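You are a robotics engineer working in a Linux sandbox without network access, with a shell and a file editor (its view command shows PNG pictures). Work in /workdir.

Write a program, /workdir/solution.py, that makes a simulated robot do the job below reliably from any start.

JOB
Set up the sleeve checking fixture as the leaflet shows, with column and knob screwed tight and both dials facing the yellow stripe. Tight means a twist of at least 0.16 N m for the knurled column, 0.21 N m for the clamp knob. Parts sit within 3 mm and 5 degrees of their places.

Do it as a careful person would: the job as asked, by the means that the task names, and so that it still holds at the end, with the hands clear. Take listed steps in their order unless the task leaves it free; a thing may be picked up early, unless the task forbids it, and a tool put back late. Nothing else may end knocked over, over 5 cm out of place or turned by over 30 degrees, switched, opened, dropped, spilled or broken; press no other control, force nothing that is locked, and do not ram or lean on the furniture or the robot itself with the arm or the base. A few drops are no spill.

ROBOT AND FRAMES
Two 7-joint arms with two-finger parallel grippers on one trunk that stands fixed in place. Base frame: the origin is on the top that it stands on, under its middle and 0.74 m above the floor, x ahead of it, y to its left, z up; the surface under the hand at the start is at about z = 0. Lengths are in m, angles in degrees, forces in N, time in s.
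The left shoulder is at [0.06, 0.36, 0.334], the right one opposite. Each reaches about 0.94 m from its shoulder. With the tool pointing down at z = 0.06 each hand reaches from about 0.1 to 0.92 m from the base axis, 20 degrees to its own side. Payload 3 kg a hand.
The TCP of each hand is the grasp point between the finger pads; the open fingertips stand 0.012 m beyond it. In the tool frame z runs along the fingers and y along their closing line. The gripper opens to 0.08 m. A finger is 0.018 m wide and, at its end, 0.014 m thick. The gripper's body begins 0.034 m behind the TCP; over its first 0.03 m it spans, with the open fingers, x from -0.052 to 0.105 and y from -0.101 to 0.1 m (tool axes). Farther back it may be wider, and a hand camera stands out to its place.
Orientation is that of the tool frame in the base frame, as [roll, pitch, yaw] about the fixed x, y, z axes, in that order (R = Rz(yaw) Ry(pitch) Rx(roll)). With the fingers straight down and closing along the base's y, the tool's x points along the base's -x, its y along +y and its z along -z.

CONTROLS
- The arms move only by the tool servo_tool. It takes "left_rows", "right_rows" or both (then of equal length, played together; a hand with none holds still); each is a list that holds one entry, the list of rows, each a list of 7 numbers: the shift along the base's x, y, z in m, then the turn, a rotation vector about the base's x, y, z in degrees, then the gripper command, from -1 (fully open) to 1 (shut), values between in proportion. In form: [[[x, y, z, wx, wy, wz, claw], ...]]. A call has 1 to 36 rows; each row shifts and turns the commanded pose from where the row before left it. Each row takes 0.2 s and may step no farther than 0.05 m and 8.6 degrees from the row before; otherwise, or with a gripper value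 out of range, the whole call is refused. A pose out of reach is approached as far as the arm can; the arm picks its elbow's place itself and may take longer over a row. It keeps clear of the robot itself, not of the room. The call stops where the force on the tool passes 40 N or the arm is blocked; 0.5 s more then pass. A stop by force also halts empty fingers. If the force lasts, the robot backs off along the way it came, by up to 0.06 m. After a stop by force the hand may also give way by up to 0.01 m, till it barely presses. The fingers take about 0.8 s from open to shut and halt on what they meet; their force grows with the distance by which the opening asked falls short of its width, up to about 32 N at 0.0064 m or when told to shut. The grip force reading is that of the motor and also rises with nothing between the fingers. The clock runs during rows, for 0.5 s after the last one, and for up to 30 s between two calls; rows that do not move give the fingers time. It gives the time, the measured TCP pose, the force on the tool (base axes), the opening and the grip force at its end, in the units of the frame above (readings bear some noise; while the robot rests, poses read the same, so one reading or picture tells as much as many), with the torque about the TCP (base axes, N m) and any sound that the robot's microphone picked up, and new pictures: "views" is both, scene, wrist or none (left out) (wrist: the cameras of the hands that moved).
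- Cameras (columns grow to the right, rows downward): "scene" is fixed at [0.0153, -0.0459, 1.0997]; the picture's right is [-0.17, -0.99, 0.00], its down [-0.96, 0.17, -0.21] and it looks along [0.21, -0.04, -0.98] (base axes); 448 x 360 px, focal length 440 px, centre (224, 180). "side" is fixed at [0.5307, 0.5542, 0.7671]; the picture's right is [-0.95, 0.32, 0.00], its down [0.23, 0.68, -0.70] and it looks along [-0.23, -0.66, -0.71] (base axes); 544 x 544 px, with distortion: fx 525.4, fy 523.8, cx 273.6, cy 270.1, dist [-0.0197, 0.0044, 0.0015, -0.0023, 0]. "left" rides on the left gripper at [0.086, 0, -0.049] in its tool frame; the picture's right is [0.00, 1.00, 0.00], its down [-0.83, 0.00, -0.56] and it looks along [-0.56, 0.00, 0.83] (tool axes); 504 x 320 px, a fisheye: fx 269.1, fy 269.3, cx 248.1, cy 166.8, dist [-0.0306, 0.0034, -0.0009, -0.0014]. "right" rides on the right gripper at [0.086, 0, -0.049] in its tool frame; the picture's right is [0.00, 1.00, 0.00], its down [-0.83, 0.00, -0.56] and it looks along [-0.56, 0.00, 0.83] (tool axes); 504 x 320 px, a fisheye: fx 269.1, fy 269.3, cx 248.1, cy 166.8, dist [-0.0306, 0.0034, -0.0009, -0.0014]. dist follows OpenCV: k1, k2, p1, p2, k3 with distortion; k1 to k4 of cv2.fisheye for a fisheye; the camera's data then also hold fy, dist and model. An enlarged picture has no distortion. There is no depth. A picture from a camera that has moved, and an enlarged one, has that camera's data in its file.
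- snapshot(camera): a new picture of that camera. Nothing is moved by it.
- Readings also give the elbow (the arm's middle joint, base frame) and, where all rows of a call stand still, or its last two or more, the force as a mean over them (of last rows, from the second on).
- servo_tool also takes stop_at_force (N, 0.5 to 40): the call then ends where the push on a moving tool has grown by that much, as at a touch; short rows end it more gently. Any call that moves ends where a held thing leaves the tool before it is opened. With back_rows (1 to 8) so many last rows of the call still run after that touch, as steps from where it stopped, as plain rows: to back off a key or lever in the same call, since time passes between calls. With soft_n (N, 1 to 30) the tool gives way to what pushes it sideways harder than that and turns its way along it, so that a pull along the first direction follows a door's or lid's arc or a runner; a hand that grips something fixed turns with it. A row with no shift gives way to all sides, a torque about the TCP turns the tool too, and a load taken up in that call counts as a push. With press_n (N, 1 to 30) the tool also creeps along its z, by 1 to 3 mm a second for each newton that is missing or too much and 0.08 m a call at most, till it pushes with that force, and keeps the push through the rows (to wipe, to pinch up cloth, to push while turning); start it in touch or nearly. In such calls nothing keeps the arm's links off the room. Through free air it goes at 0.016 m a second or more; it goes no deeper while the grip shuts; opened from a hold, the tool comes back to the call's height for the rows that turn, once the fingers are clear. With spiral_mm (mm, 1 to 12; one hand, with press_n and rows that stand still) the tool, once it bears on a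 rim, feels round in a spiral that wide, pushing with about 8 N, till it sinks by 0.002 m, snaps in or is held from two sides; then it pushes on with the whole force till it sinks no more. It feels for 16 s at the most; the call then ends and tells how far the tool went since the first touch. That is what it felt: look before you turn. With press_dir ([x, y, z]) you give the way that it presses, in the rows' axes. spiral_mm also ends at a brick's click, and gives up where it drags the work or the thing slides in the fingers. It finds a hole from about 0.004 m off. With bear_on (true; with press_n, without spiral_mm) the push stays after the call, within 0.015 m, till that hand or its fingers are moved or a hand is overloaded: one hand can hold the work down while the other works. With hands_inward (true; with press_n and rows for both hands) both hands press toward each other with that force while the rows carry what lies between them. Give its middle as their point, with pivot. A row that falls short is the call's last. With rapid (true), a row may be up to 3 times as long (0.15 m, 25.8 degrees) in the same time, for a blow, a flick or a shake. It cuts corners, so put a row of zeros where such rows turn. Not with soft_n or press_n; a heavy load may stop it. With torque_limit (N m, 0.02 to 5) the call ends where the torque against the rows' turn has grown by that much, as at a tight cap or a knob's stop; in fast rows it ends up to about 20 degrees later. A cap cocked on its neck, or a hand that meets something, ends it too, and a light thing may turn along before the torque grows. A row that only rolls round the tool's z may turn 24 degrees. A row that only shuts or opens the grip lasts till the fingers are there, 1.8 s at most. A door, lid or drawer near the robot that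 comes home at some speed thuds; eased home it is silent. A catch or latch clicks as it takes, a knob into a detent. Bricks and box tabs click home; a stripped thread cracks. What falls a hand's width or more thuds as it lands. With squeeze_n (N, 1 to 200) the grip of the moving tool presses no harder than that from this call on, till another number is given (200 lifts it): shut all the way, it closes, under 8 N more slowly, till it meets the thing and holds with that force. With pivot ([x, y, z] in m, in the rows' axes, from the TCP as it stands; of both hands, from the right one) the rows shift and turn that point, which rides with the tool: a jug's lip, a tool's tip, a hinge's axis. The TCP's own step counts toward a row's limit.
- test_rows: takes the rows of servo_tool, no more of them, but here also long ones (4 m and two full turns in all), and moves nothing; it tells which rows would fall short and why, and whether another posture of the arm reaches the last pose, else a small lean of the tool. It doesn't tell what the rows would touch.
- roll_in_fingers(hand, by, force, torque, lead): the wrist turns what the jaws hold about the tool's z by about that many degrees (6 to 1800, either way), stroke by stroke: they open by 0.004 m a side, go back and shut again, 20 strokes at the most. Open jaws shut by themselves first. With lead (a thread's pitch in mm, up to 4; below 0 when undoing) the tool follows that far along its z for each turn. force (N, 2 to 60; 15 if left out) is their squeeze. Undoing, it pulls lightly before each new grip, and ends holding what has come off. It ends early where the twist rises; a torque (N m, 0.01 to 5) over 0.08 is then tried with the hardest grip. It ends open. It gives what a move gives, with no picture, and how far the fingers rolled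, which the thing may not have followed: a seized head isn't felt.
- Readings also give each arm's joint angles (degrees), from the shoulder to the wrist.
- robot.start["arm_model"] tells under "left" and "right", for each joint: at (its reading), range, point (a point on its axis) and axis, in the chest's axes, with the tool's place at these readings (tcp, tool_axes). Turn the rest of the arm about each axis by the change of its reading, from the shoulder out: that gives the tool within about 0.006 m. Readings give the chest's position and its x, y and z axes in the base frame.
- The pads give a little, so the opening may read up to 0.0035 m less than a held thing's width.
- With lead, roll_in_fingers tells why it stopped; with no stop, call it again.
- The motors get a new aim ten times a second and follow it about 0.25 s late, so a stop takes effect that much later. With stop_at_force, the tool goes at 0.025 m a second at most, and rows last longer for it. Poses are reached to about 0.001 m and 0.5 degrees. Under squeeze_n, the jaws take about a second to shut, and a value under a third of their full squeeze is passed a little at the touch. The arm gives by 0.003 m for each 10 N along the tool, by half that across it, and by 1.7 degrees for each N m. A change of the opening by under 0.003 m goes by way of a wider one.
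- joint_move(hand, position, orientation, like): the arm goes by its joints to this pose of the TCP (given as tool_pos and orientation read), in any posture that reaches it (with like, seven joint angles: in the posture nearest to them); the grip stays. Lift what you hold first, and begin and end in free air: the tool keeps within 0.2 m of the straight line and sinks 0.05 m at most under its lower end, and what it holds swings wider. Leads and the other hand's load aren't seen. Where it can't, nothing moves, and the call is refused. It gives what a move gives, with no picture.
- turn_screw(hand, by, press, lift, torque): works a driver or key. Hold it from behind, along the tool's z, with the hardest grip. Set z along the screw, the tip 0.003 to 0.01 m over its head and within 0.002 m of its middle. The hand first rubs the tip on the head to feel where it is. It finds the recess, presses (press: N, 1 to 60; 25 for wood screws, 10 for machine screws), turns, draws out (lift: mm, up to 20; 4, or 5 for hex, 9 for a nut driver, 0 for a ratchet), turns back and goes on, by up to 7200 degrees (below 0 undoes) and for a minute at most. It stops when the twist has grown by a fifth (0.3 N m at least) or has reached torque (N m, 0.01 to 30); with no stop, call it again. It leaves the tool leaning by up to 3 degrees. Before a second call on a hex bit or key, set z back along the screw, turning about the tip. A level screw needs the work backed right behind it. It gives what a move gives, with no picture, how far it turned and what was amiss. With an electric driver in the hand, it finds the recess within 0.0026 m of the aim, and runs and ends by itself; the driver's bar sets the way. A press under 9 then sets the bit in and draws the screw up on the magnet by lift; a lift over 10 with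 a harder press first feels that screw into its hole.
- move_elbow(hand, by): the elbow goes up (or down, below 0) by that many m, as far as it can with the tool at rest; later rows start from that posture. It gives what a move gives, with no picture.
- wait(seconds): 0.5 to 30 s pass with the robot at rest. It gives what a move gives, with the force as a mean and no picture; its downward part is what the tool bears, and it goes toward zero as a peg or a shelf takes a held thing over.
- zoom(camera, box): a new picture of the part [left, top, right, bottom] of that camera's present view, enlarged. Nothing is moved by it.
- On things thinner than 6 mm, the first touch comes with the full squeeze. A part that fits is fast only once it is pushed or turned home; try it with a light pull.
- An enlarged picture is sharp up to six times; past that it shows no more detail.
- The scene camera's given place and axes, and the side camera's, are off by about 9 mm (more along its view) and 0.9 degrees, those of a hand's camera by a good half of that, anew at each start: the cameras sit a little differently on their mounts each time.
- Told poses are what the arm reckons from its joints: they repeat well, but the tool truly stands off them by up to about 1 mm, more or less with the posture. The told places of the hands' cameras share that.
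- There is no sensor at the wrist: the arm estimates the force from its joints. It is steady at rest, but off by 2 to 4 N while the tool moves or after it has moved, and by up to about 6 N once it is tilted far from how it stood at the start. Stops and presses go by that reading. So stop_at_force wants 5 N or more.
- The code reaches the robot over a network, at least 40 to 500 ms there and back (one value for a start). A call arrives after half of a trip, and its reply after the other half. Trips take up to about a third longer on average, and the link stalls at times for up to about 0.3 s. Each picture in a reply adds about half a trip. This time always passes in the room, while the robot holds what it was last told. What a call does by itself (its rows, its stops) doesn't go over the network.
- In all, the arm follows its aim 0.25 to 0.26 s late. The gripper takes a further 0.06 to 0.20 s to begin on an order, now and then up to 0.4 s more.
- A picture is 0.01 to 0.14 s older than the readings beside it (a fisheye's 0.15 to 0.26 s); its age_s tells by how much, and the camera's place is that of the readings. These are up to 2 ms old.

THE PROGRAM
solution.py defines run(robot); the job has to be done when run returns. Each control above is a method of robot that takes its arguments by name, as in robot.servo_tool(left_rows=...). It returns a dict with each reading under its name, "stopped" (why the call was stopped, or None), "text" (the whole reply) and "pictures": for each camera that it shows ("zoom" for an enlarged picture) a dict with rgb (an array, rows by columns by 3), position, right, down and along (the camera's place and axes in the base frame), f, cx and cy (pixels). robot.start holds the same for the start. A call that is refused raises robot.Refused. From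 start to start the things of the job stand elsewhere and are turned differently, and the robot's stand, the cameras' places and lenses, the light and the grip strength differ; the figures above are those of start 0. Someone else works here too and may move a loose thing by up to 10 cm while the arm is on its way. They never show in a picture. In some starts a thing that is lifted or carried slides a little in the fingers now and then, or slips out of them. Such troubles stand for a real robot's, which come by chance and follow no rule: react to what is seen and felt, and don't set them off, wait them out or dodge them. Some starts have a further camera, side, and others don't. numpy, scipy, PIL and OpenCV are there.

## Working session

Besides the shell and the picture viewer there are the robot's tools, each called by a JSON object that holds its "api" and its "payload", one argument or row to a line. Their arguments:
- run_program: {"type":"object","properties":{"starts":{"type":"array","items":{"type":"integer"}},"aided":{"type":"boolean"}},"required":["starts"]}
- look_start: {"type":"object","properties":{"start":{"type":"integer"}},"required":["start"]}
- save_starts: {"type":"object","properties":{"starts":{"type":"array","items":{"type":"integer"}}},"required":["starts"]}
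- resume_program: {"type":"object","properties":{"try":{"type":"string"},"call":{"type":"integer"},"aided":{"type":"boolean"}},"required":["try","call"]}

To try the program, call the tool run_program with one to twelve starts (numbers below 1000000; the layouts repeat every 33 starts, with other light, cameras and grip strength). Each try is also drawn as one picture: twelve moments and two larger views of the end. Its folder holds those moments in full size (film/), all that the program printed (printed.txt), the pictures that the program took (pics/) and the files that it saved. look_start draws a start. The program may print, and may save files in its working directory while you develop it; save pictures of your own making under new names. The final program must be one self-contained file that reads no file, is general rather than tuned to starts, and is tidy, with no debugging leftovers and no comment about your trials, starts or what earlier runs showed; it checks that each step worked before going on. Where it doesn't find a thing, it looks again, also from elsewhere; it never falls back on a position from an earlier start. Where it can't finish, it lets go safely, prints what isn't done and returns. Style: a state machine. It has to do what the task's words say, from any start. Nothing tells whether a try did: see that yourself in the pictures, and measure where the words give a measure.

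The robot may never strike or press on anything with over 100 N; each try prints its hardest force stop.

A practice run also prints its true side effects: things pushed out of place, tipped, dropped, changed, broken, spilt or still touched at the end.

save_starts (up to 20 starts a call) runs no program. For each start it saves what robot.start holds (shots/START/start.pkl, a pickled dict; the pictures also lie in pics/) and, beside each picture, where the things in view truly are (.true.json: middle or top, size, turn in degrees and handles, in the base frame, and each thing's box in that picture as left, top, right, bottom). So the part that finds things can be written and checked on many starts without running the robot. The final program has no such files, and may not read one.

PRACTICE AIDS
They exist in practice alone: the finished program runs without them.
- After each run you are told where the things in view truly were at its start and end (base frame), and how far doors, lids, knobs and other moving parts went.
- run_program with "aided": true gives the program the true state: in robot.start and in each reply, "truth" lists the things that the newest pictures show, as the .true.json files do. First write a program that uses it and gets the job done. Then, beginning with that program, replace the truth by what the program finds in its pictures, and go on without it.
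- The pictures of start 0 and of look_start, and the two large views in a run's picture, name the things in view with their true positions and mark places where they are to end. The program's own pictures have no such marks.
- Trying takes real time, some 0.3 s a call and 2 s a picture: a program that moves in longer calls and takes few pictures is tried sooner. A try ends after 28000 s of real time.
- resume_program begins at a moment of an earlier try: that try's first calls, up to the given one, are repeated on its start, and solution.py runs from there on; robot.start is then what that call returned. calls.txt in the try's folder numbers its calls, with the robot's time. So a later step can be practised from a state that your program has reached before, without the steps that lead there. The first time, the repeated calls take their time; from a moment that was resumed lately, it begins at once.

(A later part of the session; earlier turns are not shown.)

```bash
cd /workdir && cat src/h_find.py src/i_survey.py
```

```text
# ---------------------------------------------------------------- finding the base, the boards and the leaflet

FOOTPRINTS = {"base": ((-58, 50), (-128, 128)), "pin block": ((-92, 92), (-95, 95)),
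              "parts board": ((-122, 122), (-120, 120)), "leaflet": ((-96, 52), (-210, 210))}
MAP_CELL = 6 * MM
MAP_POINTS = np.stack(np.meshgrid(np.arange(-0.1, 0.85, MAP_CELL), np.arange(-0.85, 0.85, MAP_CELL), [0.012],
                                  indexing="ij"), axis=-1)[:, :, 0]


def cover_map(pictures):
    """The table from above: 1 where something covers the wood, -1 where it is bare, 0 where it wasn't seen."""
    covered, seen = np.zeros((2, *MAP_POINTS.shape[:2]), np.float32)
    for picture in pictures:
        shown = picture.shows(MAP_POINTS)
        bare = picture.colours[picture.index(picture.project(MAP_POINTS)[0])] == WOOD
        covered += shown * np.where(bare, -1, 1)
        seen += shown
    return covered / np.maximum(seen, 1)


def table_outline(pictures):
    bare = cv2.morphologyEx((cover_map(pictures) < 0).astype(np.uint8), cv2.MORPH_OPEN, np.ones((4, 4), np.uint8))
    return cv2.convexHull(MAP_POINTS[bare > 0][:, :2].astype(np.float32))


def footprint_guesses(kind, cover, count=8):
    """Level poses at which the thing's footprint is covered and the wood round it is bare."""
    footprint = box(*FOOTPRINTS[kind], (-100, 100))
    ticks = np.arange(-45, 46) * MAP_CELL
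    around = np.stack(np.meshgrid(ticks, ticks, [0], indexing="ij"), axis=-1)[:, :, 0]
    yaws = np.arange(0, 360, 8)
    responses = []
    for yaw in yaws:
        gap = footprint.gap(around @ turn(Z, yaw))
        within, without = (gap < 0) & (gap > -0.03), (gap >= 0) & (gap < 0.015)
        responses.append(cv2.filter2D(cover, -1, (within / within.sum() - without / without.sum()).astype(np.float32),
                                      borderType=cv2.BORDER_CONSTANT))
    best, best_yaw = np.max(responses, axis=0), yaws[np.argmax(responses, axis=0)]
    guesses = []
    for _ in range(count):
        at = np.unravel_index(best.argmax(), best.shape)
        T = pose(MAP_POINTS[at] * [1, 1, 0], turn(Z, best_yaw[at]))
        middle = footprint.pose[:3, 3]
        guesses += [T @ pose(middle, turn(Z, quarter)) @ pose(-middle) for quarter in (0, 90, 180, 270)]
        best[np.linalg.norm(MAP_POINTS - MAP_POINTS[at], axis=-1) < 0.02] = -np.inf
    return np.array(guesses)


def showing(pictures, shape, poses, share=0.15):
    """The pictures that hold a fair part of the shape at any of these poses."""
    points = apply_all(np.array(poses), shape.points[:60])
    return [picture for picture in pictures if picture.inside(picture.project(points)[0]).mean(axis=1).max() > share]


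def find_large(kind, pictures, cell, slack=2.5 * MM):
    """The base, a board or the leaflet, or None."""
    shape = SHAPES[kind]
    cover = cover_map(pictures)
    cover[clearance([solid for thing in cell.things for solid in thing.solids()],
                    MAP_POINTS[..., None, :] * [1, 1, 0.3]) < 8 * MM] = -1
    guesses = footprint_guesses(kind, cover)
    fit = Fit(shape, guesses, showing(pictures, shape, guesses, 0.25), cell.solids(), LEVEL, samples=150)
    fit.refine(12, 6, 3).keep(4, slack).refine(3, 1.5, 0.7).keep(1, slack)
    return Thing(kind, fit.poses[0]) if fit.score[0] > 0.3 else None


def sighting_of_base(picture, guess):
    """The picture, points of the base and the pixels at which it shows them, or None."""
    shape = SHAPES["base"]
    offsets = np.arange(-12, 13, 6) * MM
    fit = Fit(shape, [shifted(guess, [x, y, 0]) for x in offsets for y in offsets], [picture], spread=(20, 20, 10, 2, 2, 3))
    fit.refine(4, 2).keep(3)
    fit.samples = 600
    fit.refine(1, 0.4).keep(1)
    points = MM * np.array([(x, y, BASE_TOP) for x in (-45, 0, 35) for y in (-70, 0, 70)])
    return (picture, points, picture.project(apply(fit.as_seen(0)[0], points))[0]) if fit.score[0] > 0.4 else None


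def calibrate(calibrations, groups, base):
    """Finds how the cameras sit and where the base stands, so that all sightings of it agree.

    The sightings of a group were made from one posture and share the arm's error there.
    """
    start = base.pose.copy()
    own_end = 3 + 9 * len(calibrations)
    likely = np.r_[np.full(3, 0.1), np.tile(np.repeat([0.008, 0.012, 0.0005], 3), len(calibrations)),
                   np.tile(np.repeat([0.0005, 0.0015], 3), len(groups))]

    def misfits(values):
        base.pose = start @ nudge(np.r_[values[:2], 0, 0, 0, values[2]])
        for calibration, own in zip(calibrations, values[3:own_end].reshape(-1, 9)):
            calibration.mount_fix, calibration.offset = nudge(own[:6]), own[6:]
        rows = [values / likely]
        for group, error in zip(groups, values[own_end:].reshape(-1, 6)):
            for picture, points, pixels in group:
                found, depth = picture.project(apply(base.pose @ nudge(error), points))
                rows.append(((found - pixels) * depth[:, None] / picture.f).ravel() / (0.3 * MM))
        return np.concatenate(rows)

    best = least_squares(misfits, 0 * likely, loss="soft_l1", f_scale=2, x_scale=likely).x
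    misfits(best)
    log('calibrated', np.abs(misfits(best)[len(likely):]).mean().round(2), (best[3:own_end] * 1e3).round(1).tolist(), (best[own_end:].reshape(-1, 6)[:, :3] * 1e3).round(1).tolist())  #dev


# ---------------------------------------------------------------- finding the loose parts

COUNTS = {"bridge": 1, "spigot": 1, "knob": 1, "sleeve": 1, "column": 1, "pillar": 1, "dial": 2, "bush": 2, "button": 3,
          "washer": 1}
PIN_LENGTHS = {"button": 13, "spigot": 12, "pillar": 12, "bush": 11}
FAINT_FIT, GOOD_FIT, CLEAR_FIT = 0.3, 0.4, 0.6


def leanings(*rings):
    """Rotations that lean z by each (degrees, count) ring's angle, in count directions."""
    return np.array([turn(heading(360 * k / count), degrees) for degrees, count in rings for k in range(count)])


ANY_WAY = leanings((0, 1), (30, 6), (60, 8), (90, 16), (180, 1))
FACE_UP = turn(Y, 90)

# Patches of colour that betray a part: kind, classes, least and greatest half width in mm, height of their middle
BLOBS = [("button", [BRASS, GLARE], 3.5, 12, 19), ("bush", [BRASS, GLARE], 3.5, 14, 15), ("spigot", [ORANGE], 6, 26, 24),
         ("knob", [RED], 6, 24, 12), ("column", [DARK], 6, 16, 30), ("column", [DARK, PALE, GLARE], 9, 16, 30),
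         ("pillar", [DARK, PALE, GLARE], 5, 12, 42)]

# Round rims that betray a part: kind, radius, the rim's pose on the part, the ways in which it may lean
RIMS = [("sleeve", 28, pose(30 * MM * Z), leanings((0, 1), (30, 6), (80, 12))),
        ("washer", 13, pose(8 * MM * Z), leanings((0, 1), (33, 8))),
        ("column", 13, pose(60 * MM * Z), leanings((0, 1))),
        ("pillar", 10, pose(72 * MM * Z), leanings((0, 1))),
        ("dial", 21.5, pose(DIAL_CENTRE * MM * Z - 9 * MM * X, FACE_UP.T), leanings((0, 1), (28, 8), (52, 12)))]


def ground_under(point, cell):
    """The height of the table, board or base under a point."""
    tops = [solid.pose[2, 3] + solid.half[2] for thing in cell.of_kind("base", "pin block", "parts board")
            for solid in thing.solids() if solid.gap(np.r_[point[:2], solid.pose[2, 3]]) < 0]
    return max(tops, default=0.0)


def resting(shape, rotations, anchor, picture, pixel, cell):
    """The poses in which the shape, so turned, rests with its anchor point seen at the pixel."""
    rises = -((shape.skin - anchor) @ rotations[:, 2].T).min(axis=0)
    ground = ground_under(picture.on_level(pixel, np.median(rises) + 0.01), cell)
    return [pose(picture.on_level(pixel, rise + ground) - R @ anchor, R) for R, rise in zip(rotations, rises)]


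def peaks(values, apart, least):
    """Pixels of the local maxima of a map, highest first."""
    apart = int(apart) | 1
    tops = np.argwhere((values >= cv2.dilate(values, np.ones((apart, apart), np.uint8))) & (values > least))
    return tops[np.argsort(-values[tuple(tops.T)])][:, ::-1]


def millimetre(picture):
    """About how many pixels a millimetre on the table spans."""
    return MM * picture.f / distance(picture.on_level(picture.size / 2, 0.015), picture.eye)


def blob_sites(picture, classes, least, most):
    scale = millimetre(picture)
    mask = np.isin(picture.colours, classes).astype(np.uint8)
    outlines = cv2.findContours(mask, cv2.RETR_CCOMP, cv2.CHAIN_APPROX_SIMPLE)[0]
    for outline in outlines:
        if cv2.contourArea(outline) < np.pi * (6 * scale) ** 2:
            cv2.drawContours(mask, [outline], -1, 1, cv2.FILLED)
    width = cv2.GaussianBlur(cv2.distanceTransform(np.pad(mask, 1), cv2.DIST_L2, 5)[1:-1, 1:-1], (0, 0), scale) / scale
    return [pixel for pixel in peaks(width, 12 * scale, least * 0.8) if width[pixel[1], pixel[0]] < most]


def rim_sites(picture, radius, height, rotations, free):
    """Pixels at which circles of this radius have their middle, each with the way that it leans."""
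    scale = millimetre(picture) / 2
    points = picture.on_level(picture.edges[free], height)
    along = picture.on_level((picture.edges + picture.edge_normals[:, ::-1] * [-1, 1])[free], height) - points
    planes = unit(np.cross(points - picture.eye, along))
    size = picture.size // 2
    votes = np.zeros((len(rotations), size[1], size[0]), np.float32)
    for layer, rotation in zip(votes, rotations):
        inward = radius * MM * unit(planes - np.outer(planes @ rotation[:, 2], rotation[:, 2]))
        pixels = picture.project(np.vstack([points + inward, points - inward]))[0]
        pixels = np.rint(pixels[picture.inside(pixels)] / 2).astype(int)
        np.add.at(layer, (pixels[:, 1], pixels[:, 0]), 1)
        blur = (0.6 + 0.04 * radius) * scale
        layer[:] = cv2.GaussianBlur(layer, (0, 0), blur) * blur ** 2 / (2 * radius * scale)
    best = votes.max(axis=0)
    return [(2 * pixel, rotations[np.argsort(-votes[:, pixel[1], pixel[0]])[:3]])
            for pixel in peaks(best, 1.2 * radius * scale, 0.2)[:5]]


def bridge_guesses(picture, cell):
    count, labels, stats, _ = cv2.connectedComponentsWithStats((picture.colours == BLUE).astype(np.uint8))
    for label in np.flatnonzero(stats[:, cv2.CC_STAT_AREA] > 250 * millimetre(picture) ** 2)[1:]:
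        points = picture.on_level(np.argwhere(labels == label)[::7, ::-1], 0.018)
        points = points[picture.shows(points, [solid for thing in cell.of_kind("leaflet") for solid in thing.solids()])]
        if len(points) > 30:
            middle = points.mean(axis=0)
            along = np.linalg.svd(points - middle, full_matrices=False)[2][0]
            reach = (points - middle) @ along
            yield middle, [pose(middle + along * (end - 0.092 * np.sign(end)), axes(Z, np.cross(along, Z)) @ lean)
                           @ pose(-6 * MM * Z) for end in (reach.min(), reach.max())
                           for lean in (np.eye(3), turn(X, 15), turn(X, -15), turn(Y, 25), turn(Y, -25), turn(Y, 90))]


def sites(kind, picture, cell):
    """Places in a picture that may show a part of this kind, each with guesses of its pose."""
    shape = SHAPES[kind]
    taken = cell.fixed + [solid for thing in cell.things if thing.kind not in ("base", "pin block", "parts board")
                          for solid in thing.solids()]
    if kind == "bridge":
        yield from bridge_guesses(picture, cell)
    for block, (owner, x, y, _) in itertools.product(cell.of_kind("pin block"), PIN_BLOCK_HOLES):
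        stored = block.pose @ pose(MM * np.array([x, y, 18 - PIN_LENGTHS[owner]]))
        if owner == kind and picture.shows(apply(stored, shape.middle)[None])[0]:
            yield apply(stored, shape.middle), [stored]
    for _, classes, least, most, height in (blob for blob in BLOBS if blob[0] == kind):
        for pixel in blob_sites(picture, classes, least, most):
            place = picture.on_level(pixel, 0.025)
            if cell.on_table(place) and picture.shows(place[None], taken)[0]:
                yield place, resting(shape, ANY_WAY, height * MM * Z, picture, pixel, cell)
    for _, radius, rim, rotations in (rim for rim in RIMS if rim[0] == kind):
        height = 0.008 + (0.018 if kind == "dial" else rim[2, 3])
        free = picture.shows(picture.on_level(picture.edges, 0.004), taken) & ~picture.claimed[1:]
        for pixel, leans in rim_sites(picture, radius, height, rotations, free):
            guesses = resting(shape, leans @ rim[:3, :3].T, rim[:3, 3], picture, pixel, cell)
            yield picture.on_level(pixel, height), guesses + [T @ flipped(kind) for T in guesses]


def about_dial(axis, degrees):
    return pose(DIAL_CENTRE * MM * Z, turn(axis, degrees)) @ pose(-DIAL_CENTRE * MM * Z)


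def flipped(kind):
    """The turn that puts a part the other way up in the same room."""
    middle = SHAPES[kind].middle
    return about_dial(Z, 180) if kind == "dial" else pose(middle, turn(X, 180)) @ pose(-middle)


def shaken(T, shape, count=16):
    """The pose and some that lie a little off it."""
    about = pose(shape.middle)
    steps = np.random.default_rng(1).normal(size=(count, 6)) * np.repeat([0.7 * MM, 0.06], 3)
    return [T] + [T @ about @ nudge(step) @ inverse(about) for step in steps]


def best_fit(kind, guesses, pictures, blockers, samples=120):
    """The pose, near one of the guesses, that suits the pictures best, and its score."""
    shape = SHAPES[kind]
    pictures = showing(pictures, shape, guesses)[-4:]
    fit = Fit(shape, guesses, pictures, blockers, samples=60).refine(4, 2).keep(3)
    if kind == "dial" and fit.score[0] > 0.15:
        spins = [T @ about_dial(X, degrees) for T in fit.poses[:2] for degrees in range(0, 360, 10)]
        fit = Fit(shape, spins, pictures, blockers).refine(2).keep(3)
    if fit.score[0] > 0.25:
        fit = Fit(shape, [*fit.poses[1:], *shaken(fit.poses[0], shape)], pictures, blockers, samples=samples)
        fit.refine(1.5, 0.7).keep(1)
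    return fit.poses[0], fit.score[0]


def settled(thing, pictures, cell):
    """A pose that stands flat on what is under it, if the pictures bear that out; else the pose as it is."""
    shape, T = thing.shape, thing.pose
    up = min(((X, -X) if thing.kind == "dial" else (Z, -Z)), key=lambda axis: angle(T[:3, :3] @ axis, Z))
    if angle(T[:3, :3] @ up, Z) > 14:
        return T
    rotation = aligning(T[:3, :3] @ up, Z) @ T[:3, :3]
    ground = ground_under(thing.middle, cell)
    height = -((shape.skin - shape.middle) @ rotation[2]).min()
    levels = {ground, ground - PIN_LENGTHS.get(thing.kind, 0) * MM}
    guesses = [pose(np.r_[thing.middle[:2], level + height] - rotation @ shape.middle, rotation)
               for level in levels if abs(level + height - thing.middle[2]) < 7 * MM and level >= 0]
    if not guesses:
        return T
    pictures, blockers = showing(pictures, shape, guesses)[-4:], cell.solids(but=[thing])
    flat = Fit(shape, guesses, pictures, blockers, LEVEL, samples=200).refine(2, 1, 0.5).keep(1)
    loose = Fit(shape, [T], pictures, blockers, samples=200).refine(1, 0.5).keep(1)
    return flat.poses[0] if flat.score[0] > 0.93 * loose.score[0] - 0.01 else T


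def overlaps(thing, cell):
    """Whether the thing would share its room with another part, the leaflet or the robot."""
    others = [other for other in cell.of_kind("leaflet", *COUNTS) if other is not thing]
    sunk = clearance([solid for other in others for solid in other.solids()],
                     apply(thing.pose, thing.shape.skin)[:, None]) < -2 * MM
    return (sunk.mean() > 0.06 or clearance(cell.fixed, thing.middle[None]) < -4 * MM
            or any(clearance(thing.solids(), other.middle[None]) < -2 * MM for other in others))


def candidates(kind, pictures, cell):
    """Things of this kind that the pictures may show, the clearest first."""
    found, tried = [], []
    for picture in pictures:
        for place, guesses in sites(kind, picture, cell):
            if cell.on_table(place) and all(distance(place, other) > (0.004 if score < CLEAR_FIT else 0.012)
                                            for other, score in tried):
                thing = Thing(kind, *best_fit(kind, guesses, pictures, cell.solids()))
                tried.append((place, thing.score))
                if thing.score > FAINT_FIT:
                    found.append(thing)
    return sorted(found, key=lambda thing: -thing.score)


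# ---------------------------------------------------------------- looking over the table

def sweep_spots(round_number):
    """Spots that cover the table row by row; each round takes other ones."""
    xs, ys = ((0.13, 0.33, 0.53), np.linspace(0.6, -0.6, 7)) if round_number % 2 == 0 else (
        (0.05, 0.23, 0.43, 0.6), np.linspace(-0.7, 0.7, 8))
    return [np.array([x, y, 0.01]) for row, y in enumerate(ys) for x in xs[::1 - 2 * (row % 2)]]


def overview(cell, spot, round_number=0):
    return cell.look(spot, 0.145, 0.42 - 0.04 * min(round_number, 2), ((86, 70, 55), (68, 82, 55))[round_number > 0])


def base_sightings(cell, hand, base):
    """Groups of sightings of the base: one with only the wrist turning between them, the others single."""
    top = apply(base.pose, BASE_TOP * MM * Z)
    q, strain = hand.arm.postures(pose(top + 0.13 * Z, TOOL_DOWN)[None])
    rolled, singles = [], []
    for roll in np.linspace(hand.arm.low[6] + 0.5, hand.arm.high[6] - 0.5, 4):
        with suppress(Setback):
            cell.travel(hand, np.r_[q[0, strain.argmin(), :6], roll])
            rolled.append(cell.picture(hand, top, 0.1))
    for span, elevations in ((0.25, (86, 75)), (0.4, (55, 65)), (0.3, (35, 45))):
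        singles.append(cell.look(top, 0.11, span, elevations, list(filter(None, singles)), base, [hand]))
    groups = [[sighting_of_base(picture, base.pose) for picture in group if picture]
              for group in (rolled, *zip(singles))]
    return [list(filter(None, group)) for group in groups]


def find_furnishings(cell, pictures):
    """Adds the boards and the leaflet that the pictures show and that aren't known yet."""
    for kind in ("parts board", "pin block", "leaflet"):
        if not cell.of_kind(kind):
            cell.things += filter(None, [find_large(kind, pictures, cell, 5 * MM)])
    for picture in pictures:
        cell.explain(picture)


def close_pictures(cell, thing, count=2):
    pictures = []
    for _ in range(count):
        pictures += filter(None, [cell.look(thing.middle, thing.shape.radius + 0.03, 0.25 + thing.shape.radius / 2,
                                            (56, 70, 45, 84), pictures, thing)])
    return pictures


def examine(cell, thing):
    """Looks at a part from close by and two sides. It is kept, in its true pose, only if it is there."""
    pictures = close_pictures(cell, thing)
    cell.things = [other for other in cell.things if other is not thing]
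    if not pictures:
        return False
    guesses = [*shaken(thing.pose, thing.shape, 6), thing.pose @ flipped(thing.kind)]
    guesses += [T for picture in pictures for place, poses in sites(thing.kind, picture, cell)
                if distance(place[:2], thing.middle[:2]) < thing.shape.radius for T in poses]
    before = thing.middle  #dev
    thing.pose, thing.score = best_fit(thing.kind, guesses, pictures, cell.solids(), 250)
    log('  examine', thing.kind, round(thing.score, 2), before.round(3), '->', thing.middle.round(4), 'tilt', round(angle(thing.pose[:3, 2], Z)), [p.n for p in pictures], overlaps(thing, cell), TRUTH(thing))  #dev
    if thing.score < GOOD_FIT or overlaps(thing, cell):
        return False
    thing.pose = settled(thing, pictures, cell)
    cell.things.append(thing)
    return True


def missing_kinds(cell):
    return [kind for kind, count in COUNTS.items() if len(cell.of_kind(kind)) < count]


def find_parts(cell, pictures, kinds):
    """Adds missing parts that the pictures show; faint ones only after a close look has borne them out."""
    doubted = []
    for thing in sorted((each for kind in kinds for each in candidates(kind, pictures, cell)),
                        key=lambda each: -each.score):
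        if thing.kind not in missing_kinds(cell) or overlaps(thing, cell):
            continue
        log(' candidate', thing.kind, round(thing.score, 2), thing.middle.round(3), TRUTH(thing))  #dev
        if thing.score > CLEAR_FIT:
            thing.pose = settled(thing, pictures, cell)
            cell.things.append(thing)
            continue
        like = [place for kind, place in doubted if kind == thing.kind]
        if len(like) < 4 and all(distance(place, thing.middle) > 0.02 for place in like):
            place = thing.middle
            if not examine(cell, thing):
                doubted.append((thing.kind, place))


def survey(cell):
    """Finds the base, tunes both cameras on it, and finds all else that lies in plain view."""
    pictures = []
    for round_number in range(2):
        pictures += filter(None, (overview(cell, spot, round_number) for spot in sweep_spots(round_number)))
        for hand in cell.hands:
            hand.calibration.learn_wood([picture for picture in pictures if picture.calibration is hand.calibration])
        base = find_large("base", pictures, cell, 20 * MM)
        if base:
            break
    else:
        raise Setback("the fixture's base was not found")
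    cell.things = [base]
    groups = [group for hand in sorted(cell.hands, key=cell.is_parked) for group in base_sightings(cell, hand, base)]
    log('sightings', [len(g) for g in groups])  #dev
    calibrate([hand.calibration for hand in cell.hands], groups, base)
    cell.outline = table_outline(pictures)
    find_furnishings(cell, pictures)
    log('large', [(t.kind, t.pose[:3, 3].round(4).tolist()) for t in cell.things])  #dev
    find_parts(cell, pictures, COUNTS)
    return base


def search(cell, kind, near):
    """Looks for a missing part, first round this place and then all over the table."""
    known = len(cell.of_kind(kind))
    for round_number in range(3):
        spots = sweep_spots(round_number + 1)
        if near is not None:
            near = near * [1, 1, 0] + 0.01 * Z
            spots = [near] + sorted(spots, key=lambda spot: distance(spot, near))
        for spot in spots:
            picture = overview(cell, spot, round_number) if cell.on_table(spot, -0.08) else None
            if picture:
                find_parts(cell, [picture], missing_kinds(cell))
            if len(cell.of_kind(kind)) > known:
                return True
    return False
```

```bash
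cd /workdir && cat src/j_plan.py
```

```text
# ---------------------------------------------------------------- planning a move of a part

HOVER_HEIGHT = 0.128
STAND_OFF = 45 * MM
TILTS = (0, 10, 20, 30, 38, 45, 52, 59, 65, 71, 80, 90, 105, 120, 128, 135, 143, 152, 160, 180)

# Where a part may be gripped: width in mm, turns of the closing line about its z, the steepest tilt,
# points between the pads in mm, and an extra cost
GRIP_SPOTS = {
    "button": [(14, (0,), 180, [(0, 0, 18.5)], 0)],
    "spigot": [(37.2, (0,), 180, [(0, 0, 23), (0, 0, 29)], 0)],
    "column": [(26, (0,), 135, [(0, 0, 53), (0, 0, 40)], 0)],
    "pillar": [(20, (0,), 135, [(0, 0, 62), (0, 0, 48)], 0)],
    "sleeve": [(56, (0,), 180, [(0, 0, 15), (0, 0, 22)], 0)],
    "washer": [(26, (0,), 90, [(0, 0, 4.5)], 0)],
    "knob": [(33, (0,), 180, [(0, 0, 9.5)], 0)],
    "bush": [(20, (0,), 180, [(0, 0, 15.5)], 0)],
    "bridge": [(28, (90,), 38, [(0, y, 6)], abs(y) / 9) for y in (0, 14, -14, 36, -36, 56, -56)],
    "dial": [(44, (0, 180), 90, [(0, 0, DIAL_CENTRE)], 0), (18, (90, 270), 59, [(0, 0, DIAL_CENTRE + 8)], 0)],
}


# The tilts at which a part may be let go on the table so that it comes to stand or to lie
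RESTING_TILTS = {"button": (0, 90, 105, 120), "spigot": (0, 90, 102, 112), "column": (0, 90), "pillar": (0, 90),
                 "sleeve": (0, 15, 30, 90, 100, 108), "washer": (0, 20, 40), "knob": (0, 15, 30, 90, 102, 112),
                 "bush": (0, 12, 90, 105, 115), "bridge": (0,), "dial": (90, 75)}


@dataclass(eq=False)
class Grip:
    """A way to hold a part: the tool's pose in the part's frame, and its tilt from the part's axis."""
    tool: np.ndarray
    width: float
    tilt: float
    cost: float


def grip_families(kind):
    """The grips of a part in families of one direction each, the best families first."""
    families = []
    for width, quarters, steepest, spots, extra in GRIP_SPOTS[kind]:
        tilts = {sign * tilt for tilt in TILTS if tilt <= steepest for sign in (-1, 1)}
        for quarter, tilt in itertools.product(quarters, tilts):
            direction = turn(Z, quarter) @ turn(Y, tilt) @ TOOL_DOWN
            on_pad = [(x, z) for x in (0, -4, 4) for z in ((3, 5, 7, 8.3, 9.6) if x == tilt == 0 else (3, 6.5, 9))]
            cost = extra + (5 + abs(tilt) / 15 if tilt else 0)
            family = [Grip(pose(MM * np.array(spot), direction) @ pose(-MM * np.array([x, 0, z])), width * MM, tilt,
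                           cost + 0.6 * rank + abs(x) * (0.15 if tilt else 0.6) + 0.035 * (z - 3) ** 2)
                      for rank, spot in enumerate(spots) for x, z in on_pad]
            families.append(sorted(family, key=lambda grip: grip.cost))
    return sorted(families, key=lambda family: family[0].cost)


GRIPS = {kind: grip_families(kind) for kind in GRIP_SPOTS}
SPINS = np.array([pose(rotation=turn(Z, degrees)) for degrees in range(0, 360, 15)])


def equivalents(kind, T):
    """The poses in which the part fills the same room in the same way."""
    if kind == "dial":
        return T[None]
    if kind == "bridge":
        return np.concatenate([T @ SPINS[::12], T @ flipped(kind) @ SPINS[::12]])
    T = pose(T[:3, 3], axes(T[:3, 2], Z + 0.01 * X))
    return np.concatenate([T @ SPINS, T @ flipped(kind) @ SPINS]) if kind == "washer" else T @ SPINS


@cache
def hand_skin(opening):
    """Points on the hand in mixed order, and the distance that each is to keep."""
    parts = [(solid, 5 * MM, 1.5 * MM) for solid in fingers(opening)] + [(solid, 9 * MM, 5 * MM) for solid in PALM]
    skin = np.vstack([np.column_stack([points, np.full(len(points), margin)])
                      for solid, spacing, margin in parts for points in [solid.skin(spacing)]])
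    skin = np.random.default_rng(0).permutation(skin[clearance(PALM, skin[:, None, :3]) > -1 * MM])
    return skin[:, :3], skin[:, 3]


def raised(poses, height):
    poses = np.array(poses)
    poses[..., 2, 3] += height
    return poses


def backed_off(tools, by=STAND_OFF):
    return tools @ pose(-by * Z)


def hovering(tools, balls=HAND_BALLS, least=0.03):
    """The poses above these in which the hand clears all that stands about on the table."""
    lowest = (tools[..., 2, :3] @ balls[:, :3].T - balls[:, 3]).min(axis=-1) + tools[..., 2, 3]
    return raised(tools, np.maximum(HOVER_HEIGHT - lowest, least))


def gaps_of_hand(solids, tools, opening):
    """How much room the hand has to spare at each tool pose, up to 6 mm."""
    points, margins = hand_skin(round(opening, 4))
    gaps = clearance(solids, apply_all(tools, points[:150]), margins[:150], 6 * MM)
    if (gaps > 0).any():
        gaps[gaps > 0] = clearance(solids, apply_all(tools[gaps > 0], points), margins, 6 * MM)
    return gaps


def tightness(solids, tools, opening, way_out):
    """A cost for how near the hand comes to the solids at these tool poses and leaving them; infinite if too near."""
    costs = np.where(gaps_of_hand(solids, tools, opening) > 0, 0.0, np.inf)
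    for by in (6 * MM, 20 * MM):
        free = np.isfinite(costs)
        if free.any():
            gaps = gaps_of_hand(solids, way_out(tools[free], by), opening)
            costs[free] += np.where(gaps > 0, (1 - gaps / (6 * MM)) ** 2, np.inf)
    return costs


def stances(hand, paths, obstacles):
    """For paths of tool poses that end in free air: the best posture at that end, and its cost."""
    q, costs = hand.arm.postures(paths[0])
    count, ways = costs.shape
    q, costs = q.reshape(-1, 7), costs.ravel()
    for stage, tools in enumerate(paths):
        live = np.flatnonzero(np.isfinite(costs))
        if len(live) and stage:
            moved, reached = hand.arm.solve(tools[live // ways], q[live], 14, 0.05)
            costs[live] += np.where(reached & (np.abs(moved - q[live]).max(axis=1) < 0.9), hand.arm.strain(moved),
                                    np.inf) / len(paths)
            q[live] = moved
        if len(live):
            room = clearance(obstacles, *hand.arm.balls(q[live]))
            costs[live] += np.where(room > 8 * MM, 40 * np.maximum(0, 0.03 - room), np.inf)
    best = costs.reshape(count, ways).argmin(axis=1) + ways * np.arange(count)
    return q[best], costs[best]


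@dataclass
class Site:
    """Where a part is taken or left: its possible poses there, and what else is about."""
    shape: Shape
    poses: np.ndarray
    solids: list
    taking: bool = False
    depth: float = 0.0
    drop: float = 0.0
    known: dict = field(default_factory=dict)

    def path(self, tools, grip):
        """From these poses of the tool out to free air."""
        if self.taking:
            return [tools, backed_off(tools), hovering(backed_off(tools))]
        return [tools, hovering(tools, loaded_hand(self.shape, inverse(grip.tool)), self.depth + 0.03)]

    def has_room(self, family):
        """For each pose, whether some grip of the family may have room here."""
        if family[0] not in self.known:
            tools = raised(self.poses @ np.array([grip.tool for grip in family])[:, None], self.drop)
            points, margins = hand_skin(round(family[0].width + 5 * MM, 4))
            room = tools[..., 2, 2] < (-0.3 if self.taking else 0.1)
            room &= (tools[..., 2, :3] @ points.T - margins).min(axis=-1) + tools[..., 2, 3] > 0
            if room.any():
                room[room] = clearance(self.solids, apply_all(tools[room], points[:150]), margins[:150], MM) > 0
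            self.known[family[0]] = room.any(axis=0)
        return self.known[family[0]]

    def reach(self, hand, family, obstacles):
        """For each pose, the cost of the arm's reaching it with a grip of this family."""
        if (hand, family[0]) not in self.known:
            costs, live = np.full(len(self.poses), np.inf), self.has_room(family)
            if live.any():
                costs[live] = stances(hand, self.path(self.poses[live] @ family[0].tool, family[0]), obstacles)[1]
            self.known[hand, family[0]] = costs
        return self.known[hand, family[0]]

    def best_way(self, grip, costs):
        """The cost, the tool's pose and the opening of the best way to work here with this grip."""
        best = (np.inf, None, None)
        ways = ([(0.0, slack, cost) for slack, cost in ((8 * MM, 0), (4.5 * MM, 1), (2.5 * MM, 2.5))] if self.taking
                else [(drop, 3 * MM, 600 * drop) for drop in np.arange(0, self.drop + 0.1 * MM, 1.5 * MM)])
        for drop, slack, cost in ways:
            live = np.flatnonzero(costs + cost < best[0])
            if len(live):
                tools = raised(self.poses[live] @ grip.tool, drop)
                totals = costs[live] + cost + tightness(self.solids, tools, grip.width + 2 * slack,
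                                                        backed_off if self.taking else raised)
                if totals.min() < best[0]:
                    best = totals.min(), tools[totals.argmin()], grip.width + 2 * slack
        return best


@dataclass
class Move:
    """A planned move: the tool's poses at the taking and the leaving, and the opening on the way in."""
    hand: Hand
    grip: Grip
    taking: np.ndarray
    opening: float
    target: Site
    leaving: np.ndarray
    cost: float


def in_contact(thing, T, others, heights, slack):
    """The other parts that this one, at pose T, would run into on its way straight up."""
    points = apply(T, thing.shape.skin) + np.array(heights)[:, None, None] * Z
    return [other for other in others if other is not thing and clearance(other.solids(), points).min() < slack]


def taking_site(cell, thing, ignoring=()):
    return Site(thing.shape, equivalents(thing.kind, thing.pose), cell.solids(but=ignoring) + cell.bounds(), True)


def plan_move(cell, thing, source, target, families=None, ignoring=()):
    """The best way to take the thing from the source to the target with one grip, or None."""
    obstacles = {hand: cell.obstacles(hand, but=[thing, *ignoring]) for hand in cell.hands}
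    best, least = None, np.inf
    for family, hand in itertools.product(families or GRIPS[thing.kind], cell.hands):
        if least < 1.2 * family[0].cost + 2:
            break
        if not (source.has_room(family).any() and target.has_room(family).any()):
            continue
        from_costs = source.reach(hand, family, obstacles[hand]) + 0.7 * cell.is_parked(hand)
        if not np.isfinite(from_costs).any():
            continue
        to_costs = target.reach(hand, family, obstacles[hand])
        for grip in family:
            if grip.cost + from_costs.min() + to_costs.min() < least:
                from_cost, taking, opening = source.best_way(grip, from_costs)
                cost, leaving, _ = target.best_way(grip, to_costs + from_cost + grip.cost)
                if cost < least:
                    best, least = Move(hand, grip, taking, opening, target, leaving, cost), cost
    return best


def free_spots(cell, thing):
    """Bare places on the table with room round them, the handiest first."""
    spots = np.array([(x, y, 0.004) for x in np.arange(0.16, 0.56, 0.02) for y in np.arange(-0.6, 0.61, 0.02)])
    spots = spots[[cell.on_table(spot, thing.shape.radius + 0.05) for spot in spots]]
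    solids = [solid for solid in cell.solids(but=[thing]) if solid is not TABLE]
    room = clearance(solids, spots[:, None], thing.shape.radius, 0.06)
    from_feet = np.min([np.linalg.norm(spots - hand.arm.points[0] * [1, 1, 0], axis=1) for hand in cell.hands], axis=0)
    costs = np.linalg.norm(spots - thing.middle, axis=1) - 8 * room + 4 * np.maximum(0, 0.36 - from_feet)
    chosen = []
    for k in np.argsort(costs):
        if room[k] > 0.012 and len(chosen) < 3 and all(distance(spots[k], other) > 0.1 for other in chosen):
            chosen.append(spots[k] * [1, 1, 0])
    return chosen


def resting_sites(cell, thing):
    """Sites at which the part may be left on the table: standing before lying, flat before leaning."""
    shape, lean = thing.shape, angle(thing.pose[:3, 2], Z)
    spots, solids = free_spots(cell, thing), cell.solids(but=[thing]) + cell.bounds()
    for tilt, spot in itertools.product(RESTING_TILTS[thing.kind], spots):
        if tilt <= 90 or lean > 135:
            rotations = [turn(Y, tilt), turn(Y, -tilt)] if tilt else [np.eye(3)]
            rise = -min(((shape.skin - shape.middle) @ rotation[2]).min() for rotation in rotations)
            yield Site(shape, np.concatenate([pose(spot + rise * Z) @ SPINS @ pose(-rotation @ shape.middle, rotation)
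                                              for rotation in rotations]), solids)


def plan_setting_down(cell, thing):
    source = taking_site(cell, thing)
    return next(filter(None, (plan_move(cell, thing, source, target) for target in resting_sites(cell, thing))), None)


def plan_leaving(cell, hand, site):
    """The tool's pose for leaving the held part at this site, held as it now is, or None."""
    grip = Grip(inverse(hand.hold), hand.held_width, 0.0, 0.0)
    turns = np.linalg.norm(rotation_vector((site.poses @ grip.tool)[:, :3, :3] @ hand.tool[:3, :3].T), axis=1)
    return site.best_way(grip, site.reach(hand, [grip], cell.obstacles(hand)) + 3 * turns)[1]


def plan_turning(cell, dial, facing):
    """The best way to grip a standing dial by its faces and turn it on the spot to this rotation, or None."""
    source = taking_site(cell, dial)
    others = cell.solids(but=[dial])
    short_way = np.degrees(rotation_vector(facing @ dial.pose[:3, :3].T)[2])
    families = [family for family in GRIPS["dial"] if family[0].width < 0.03 and family[0].tilt == 0]
    moves = []
    for hand, family, degrees in itertools.product(cell.hands, families, (short_way, short_way - 360 * np.sign(short_way))):
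        for grip in family[:6]:
            tools = np.array([dial.pose @ pose(rotation=turn(Z, part * degrees)) @ grip.tool
                              for part in np.linspace(1, 0, 9)])
            path = [*tools[:-1, None], *source.path(tools[-1:], grip)]
            cost = stances(hand, path, cell.obstacles(hand))[1]
            cost += tightness(others, tools, grip.width + 6 * MM, raised).max()
            cost, taking, opening = source.best_way(grip, cost + grip.cost + abs(degrees) / 90 + cell.is_parked(hand))
            if taking is not None:
                moves.append((Move(hand, grip, taking, opening, source, tools[0], cost), path, degrees))
                break
    return min(moves, key=lambda option: option[0].cost, default=None)
```

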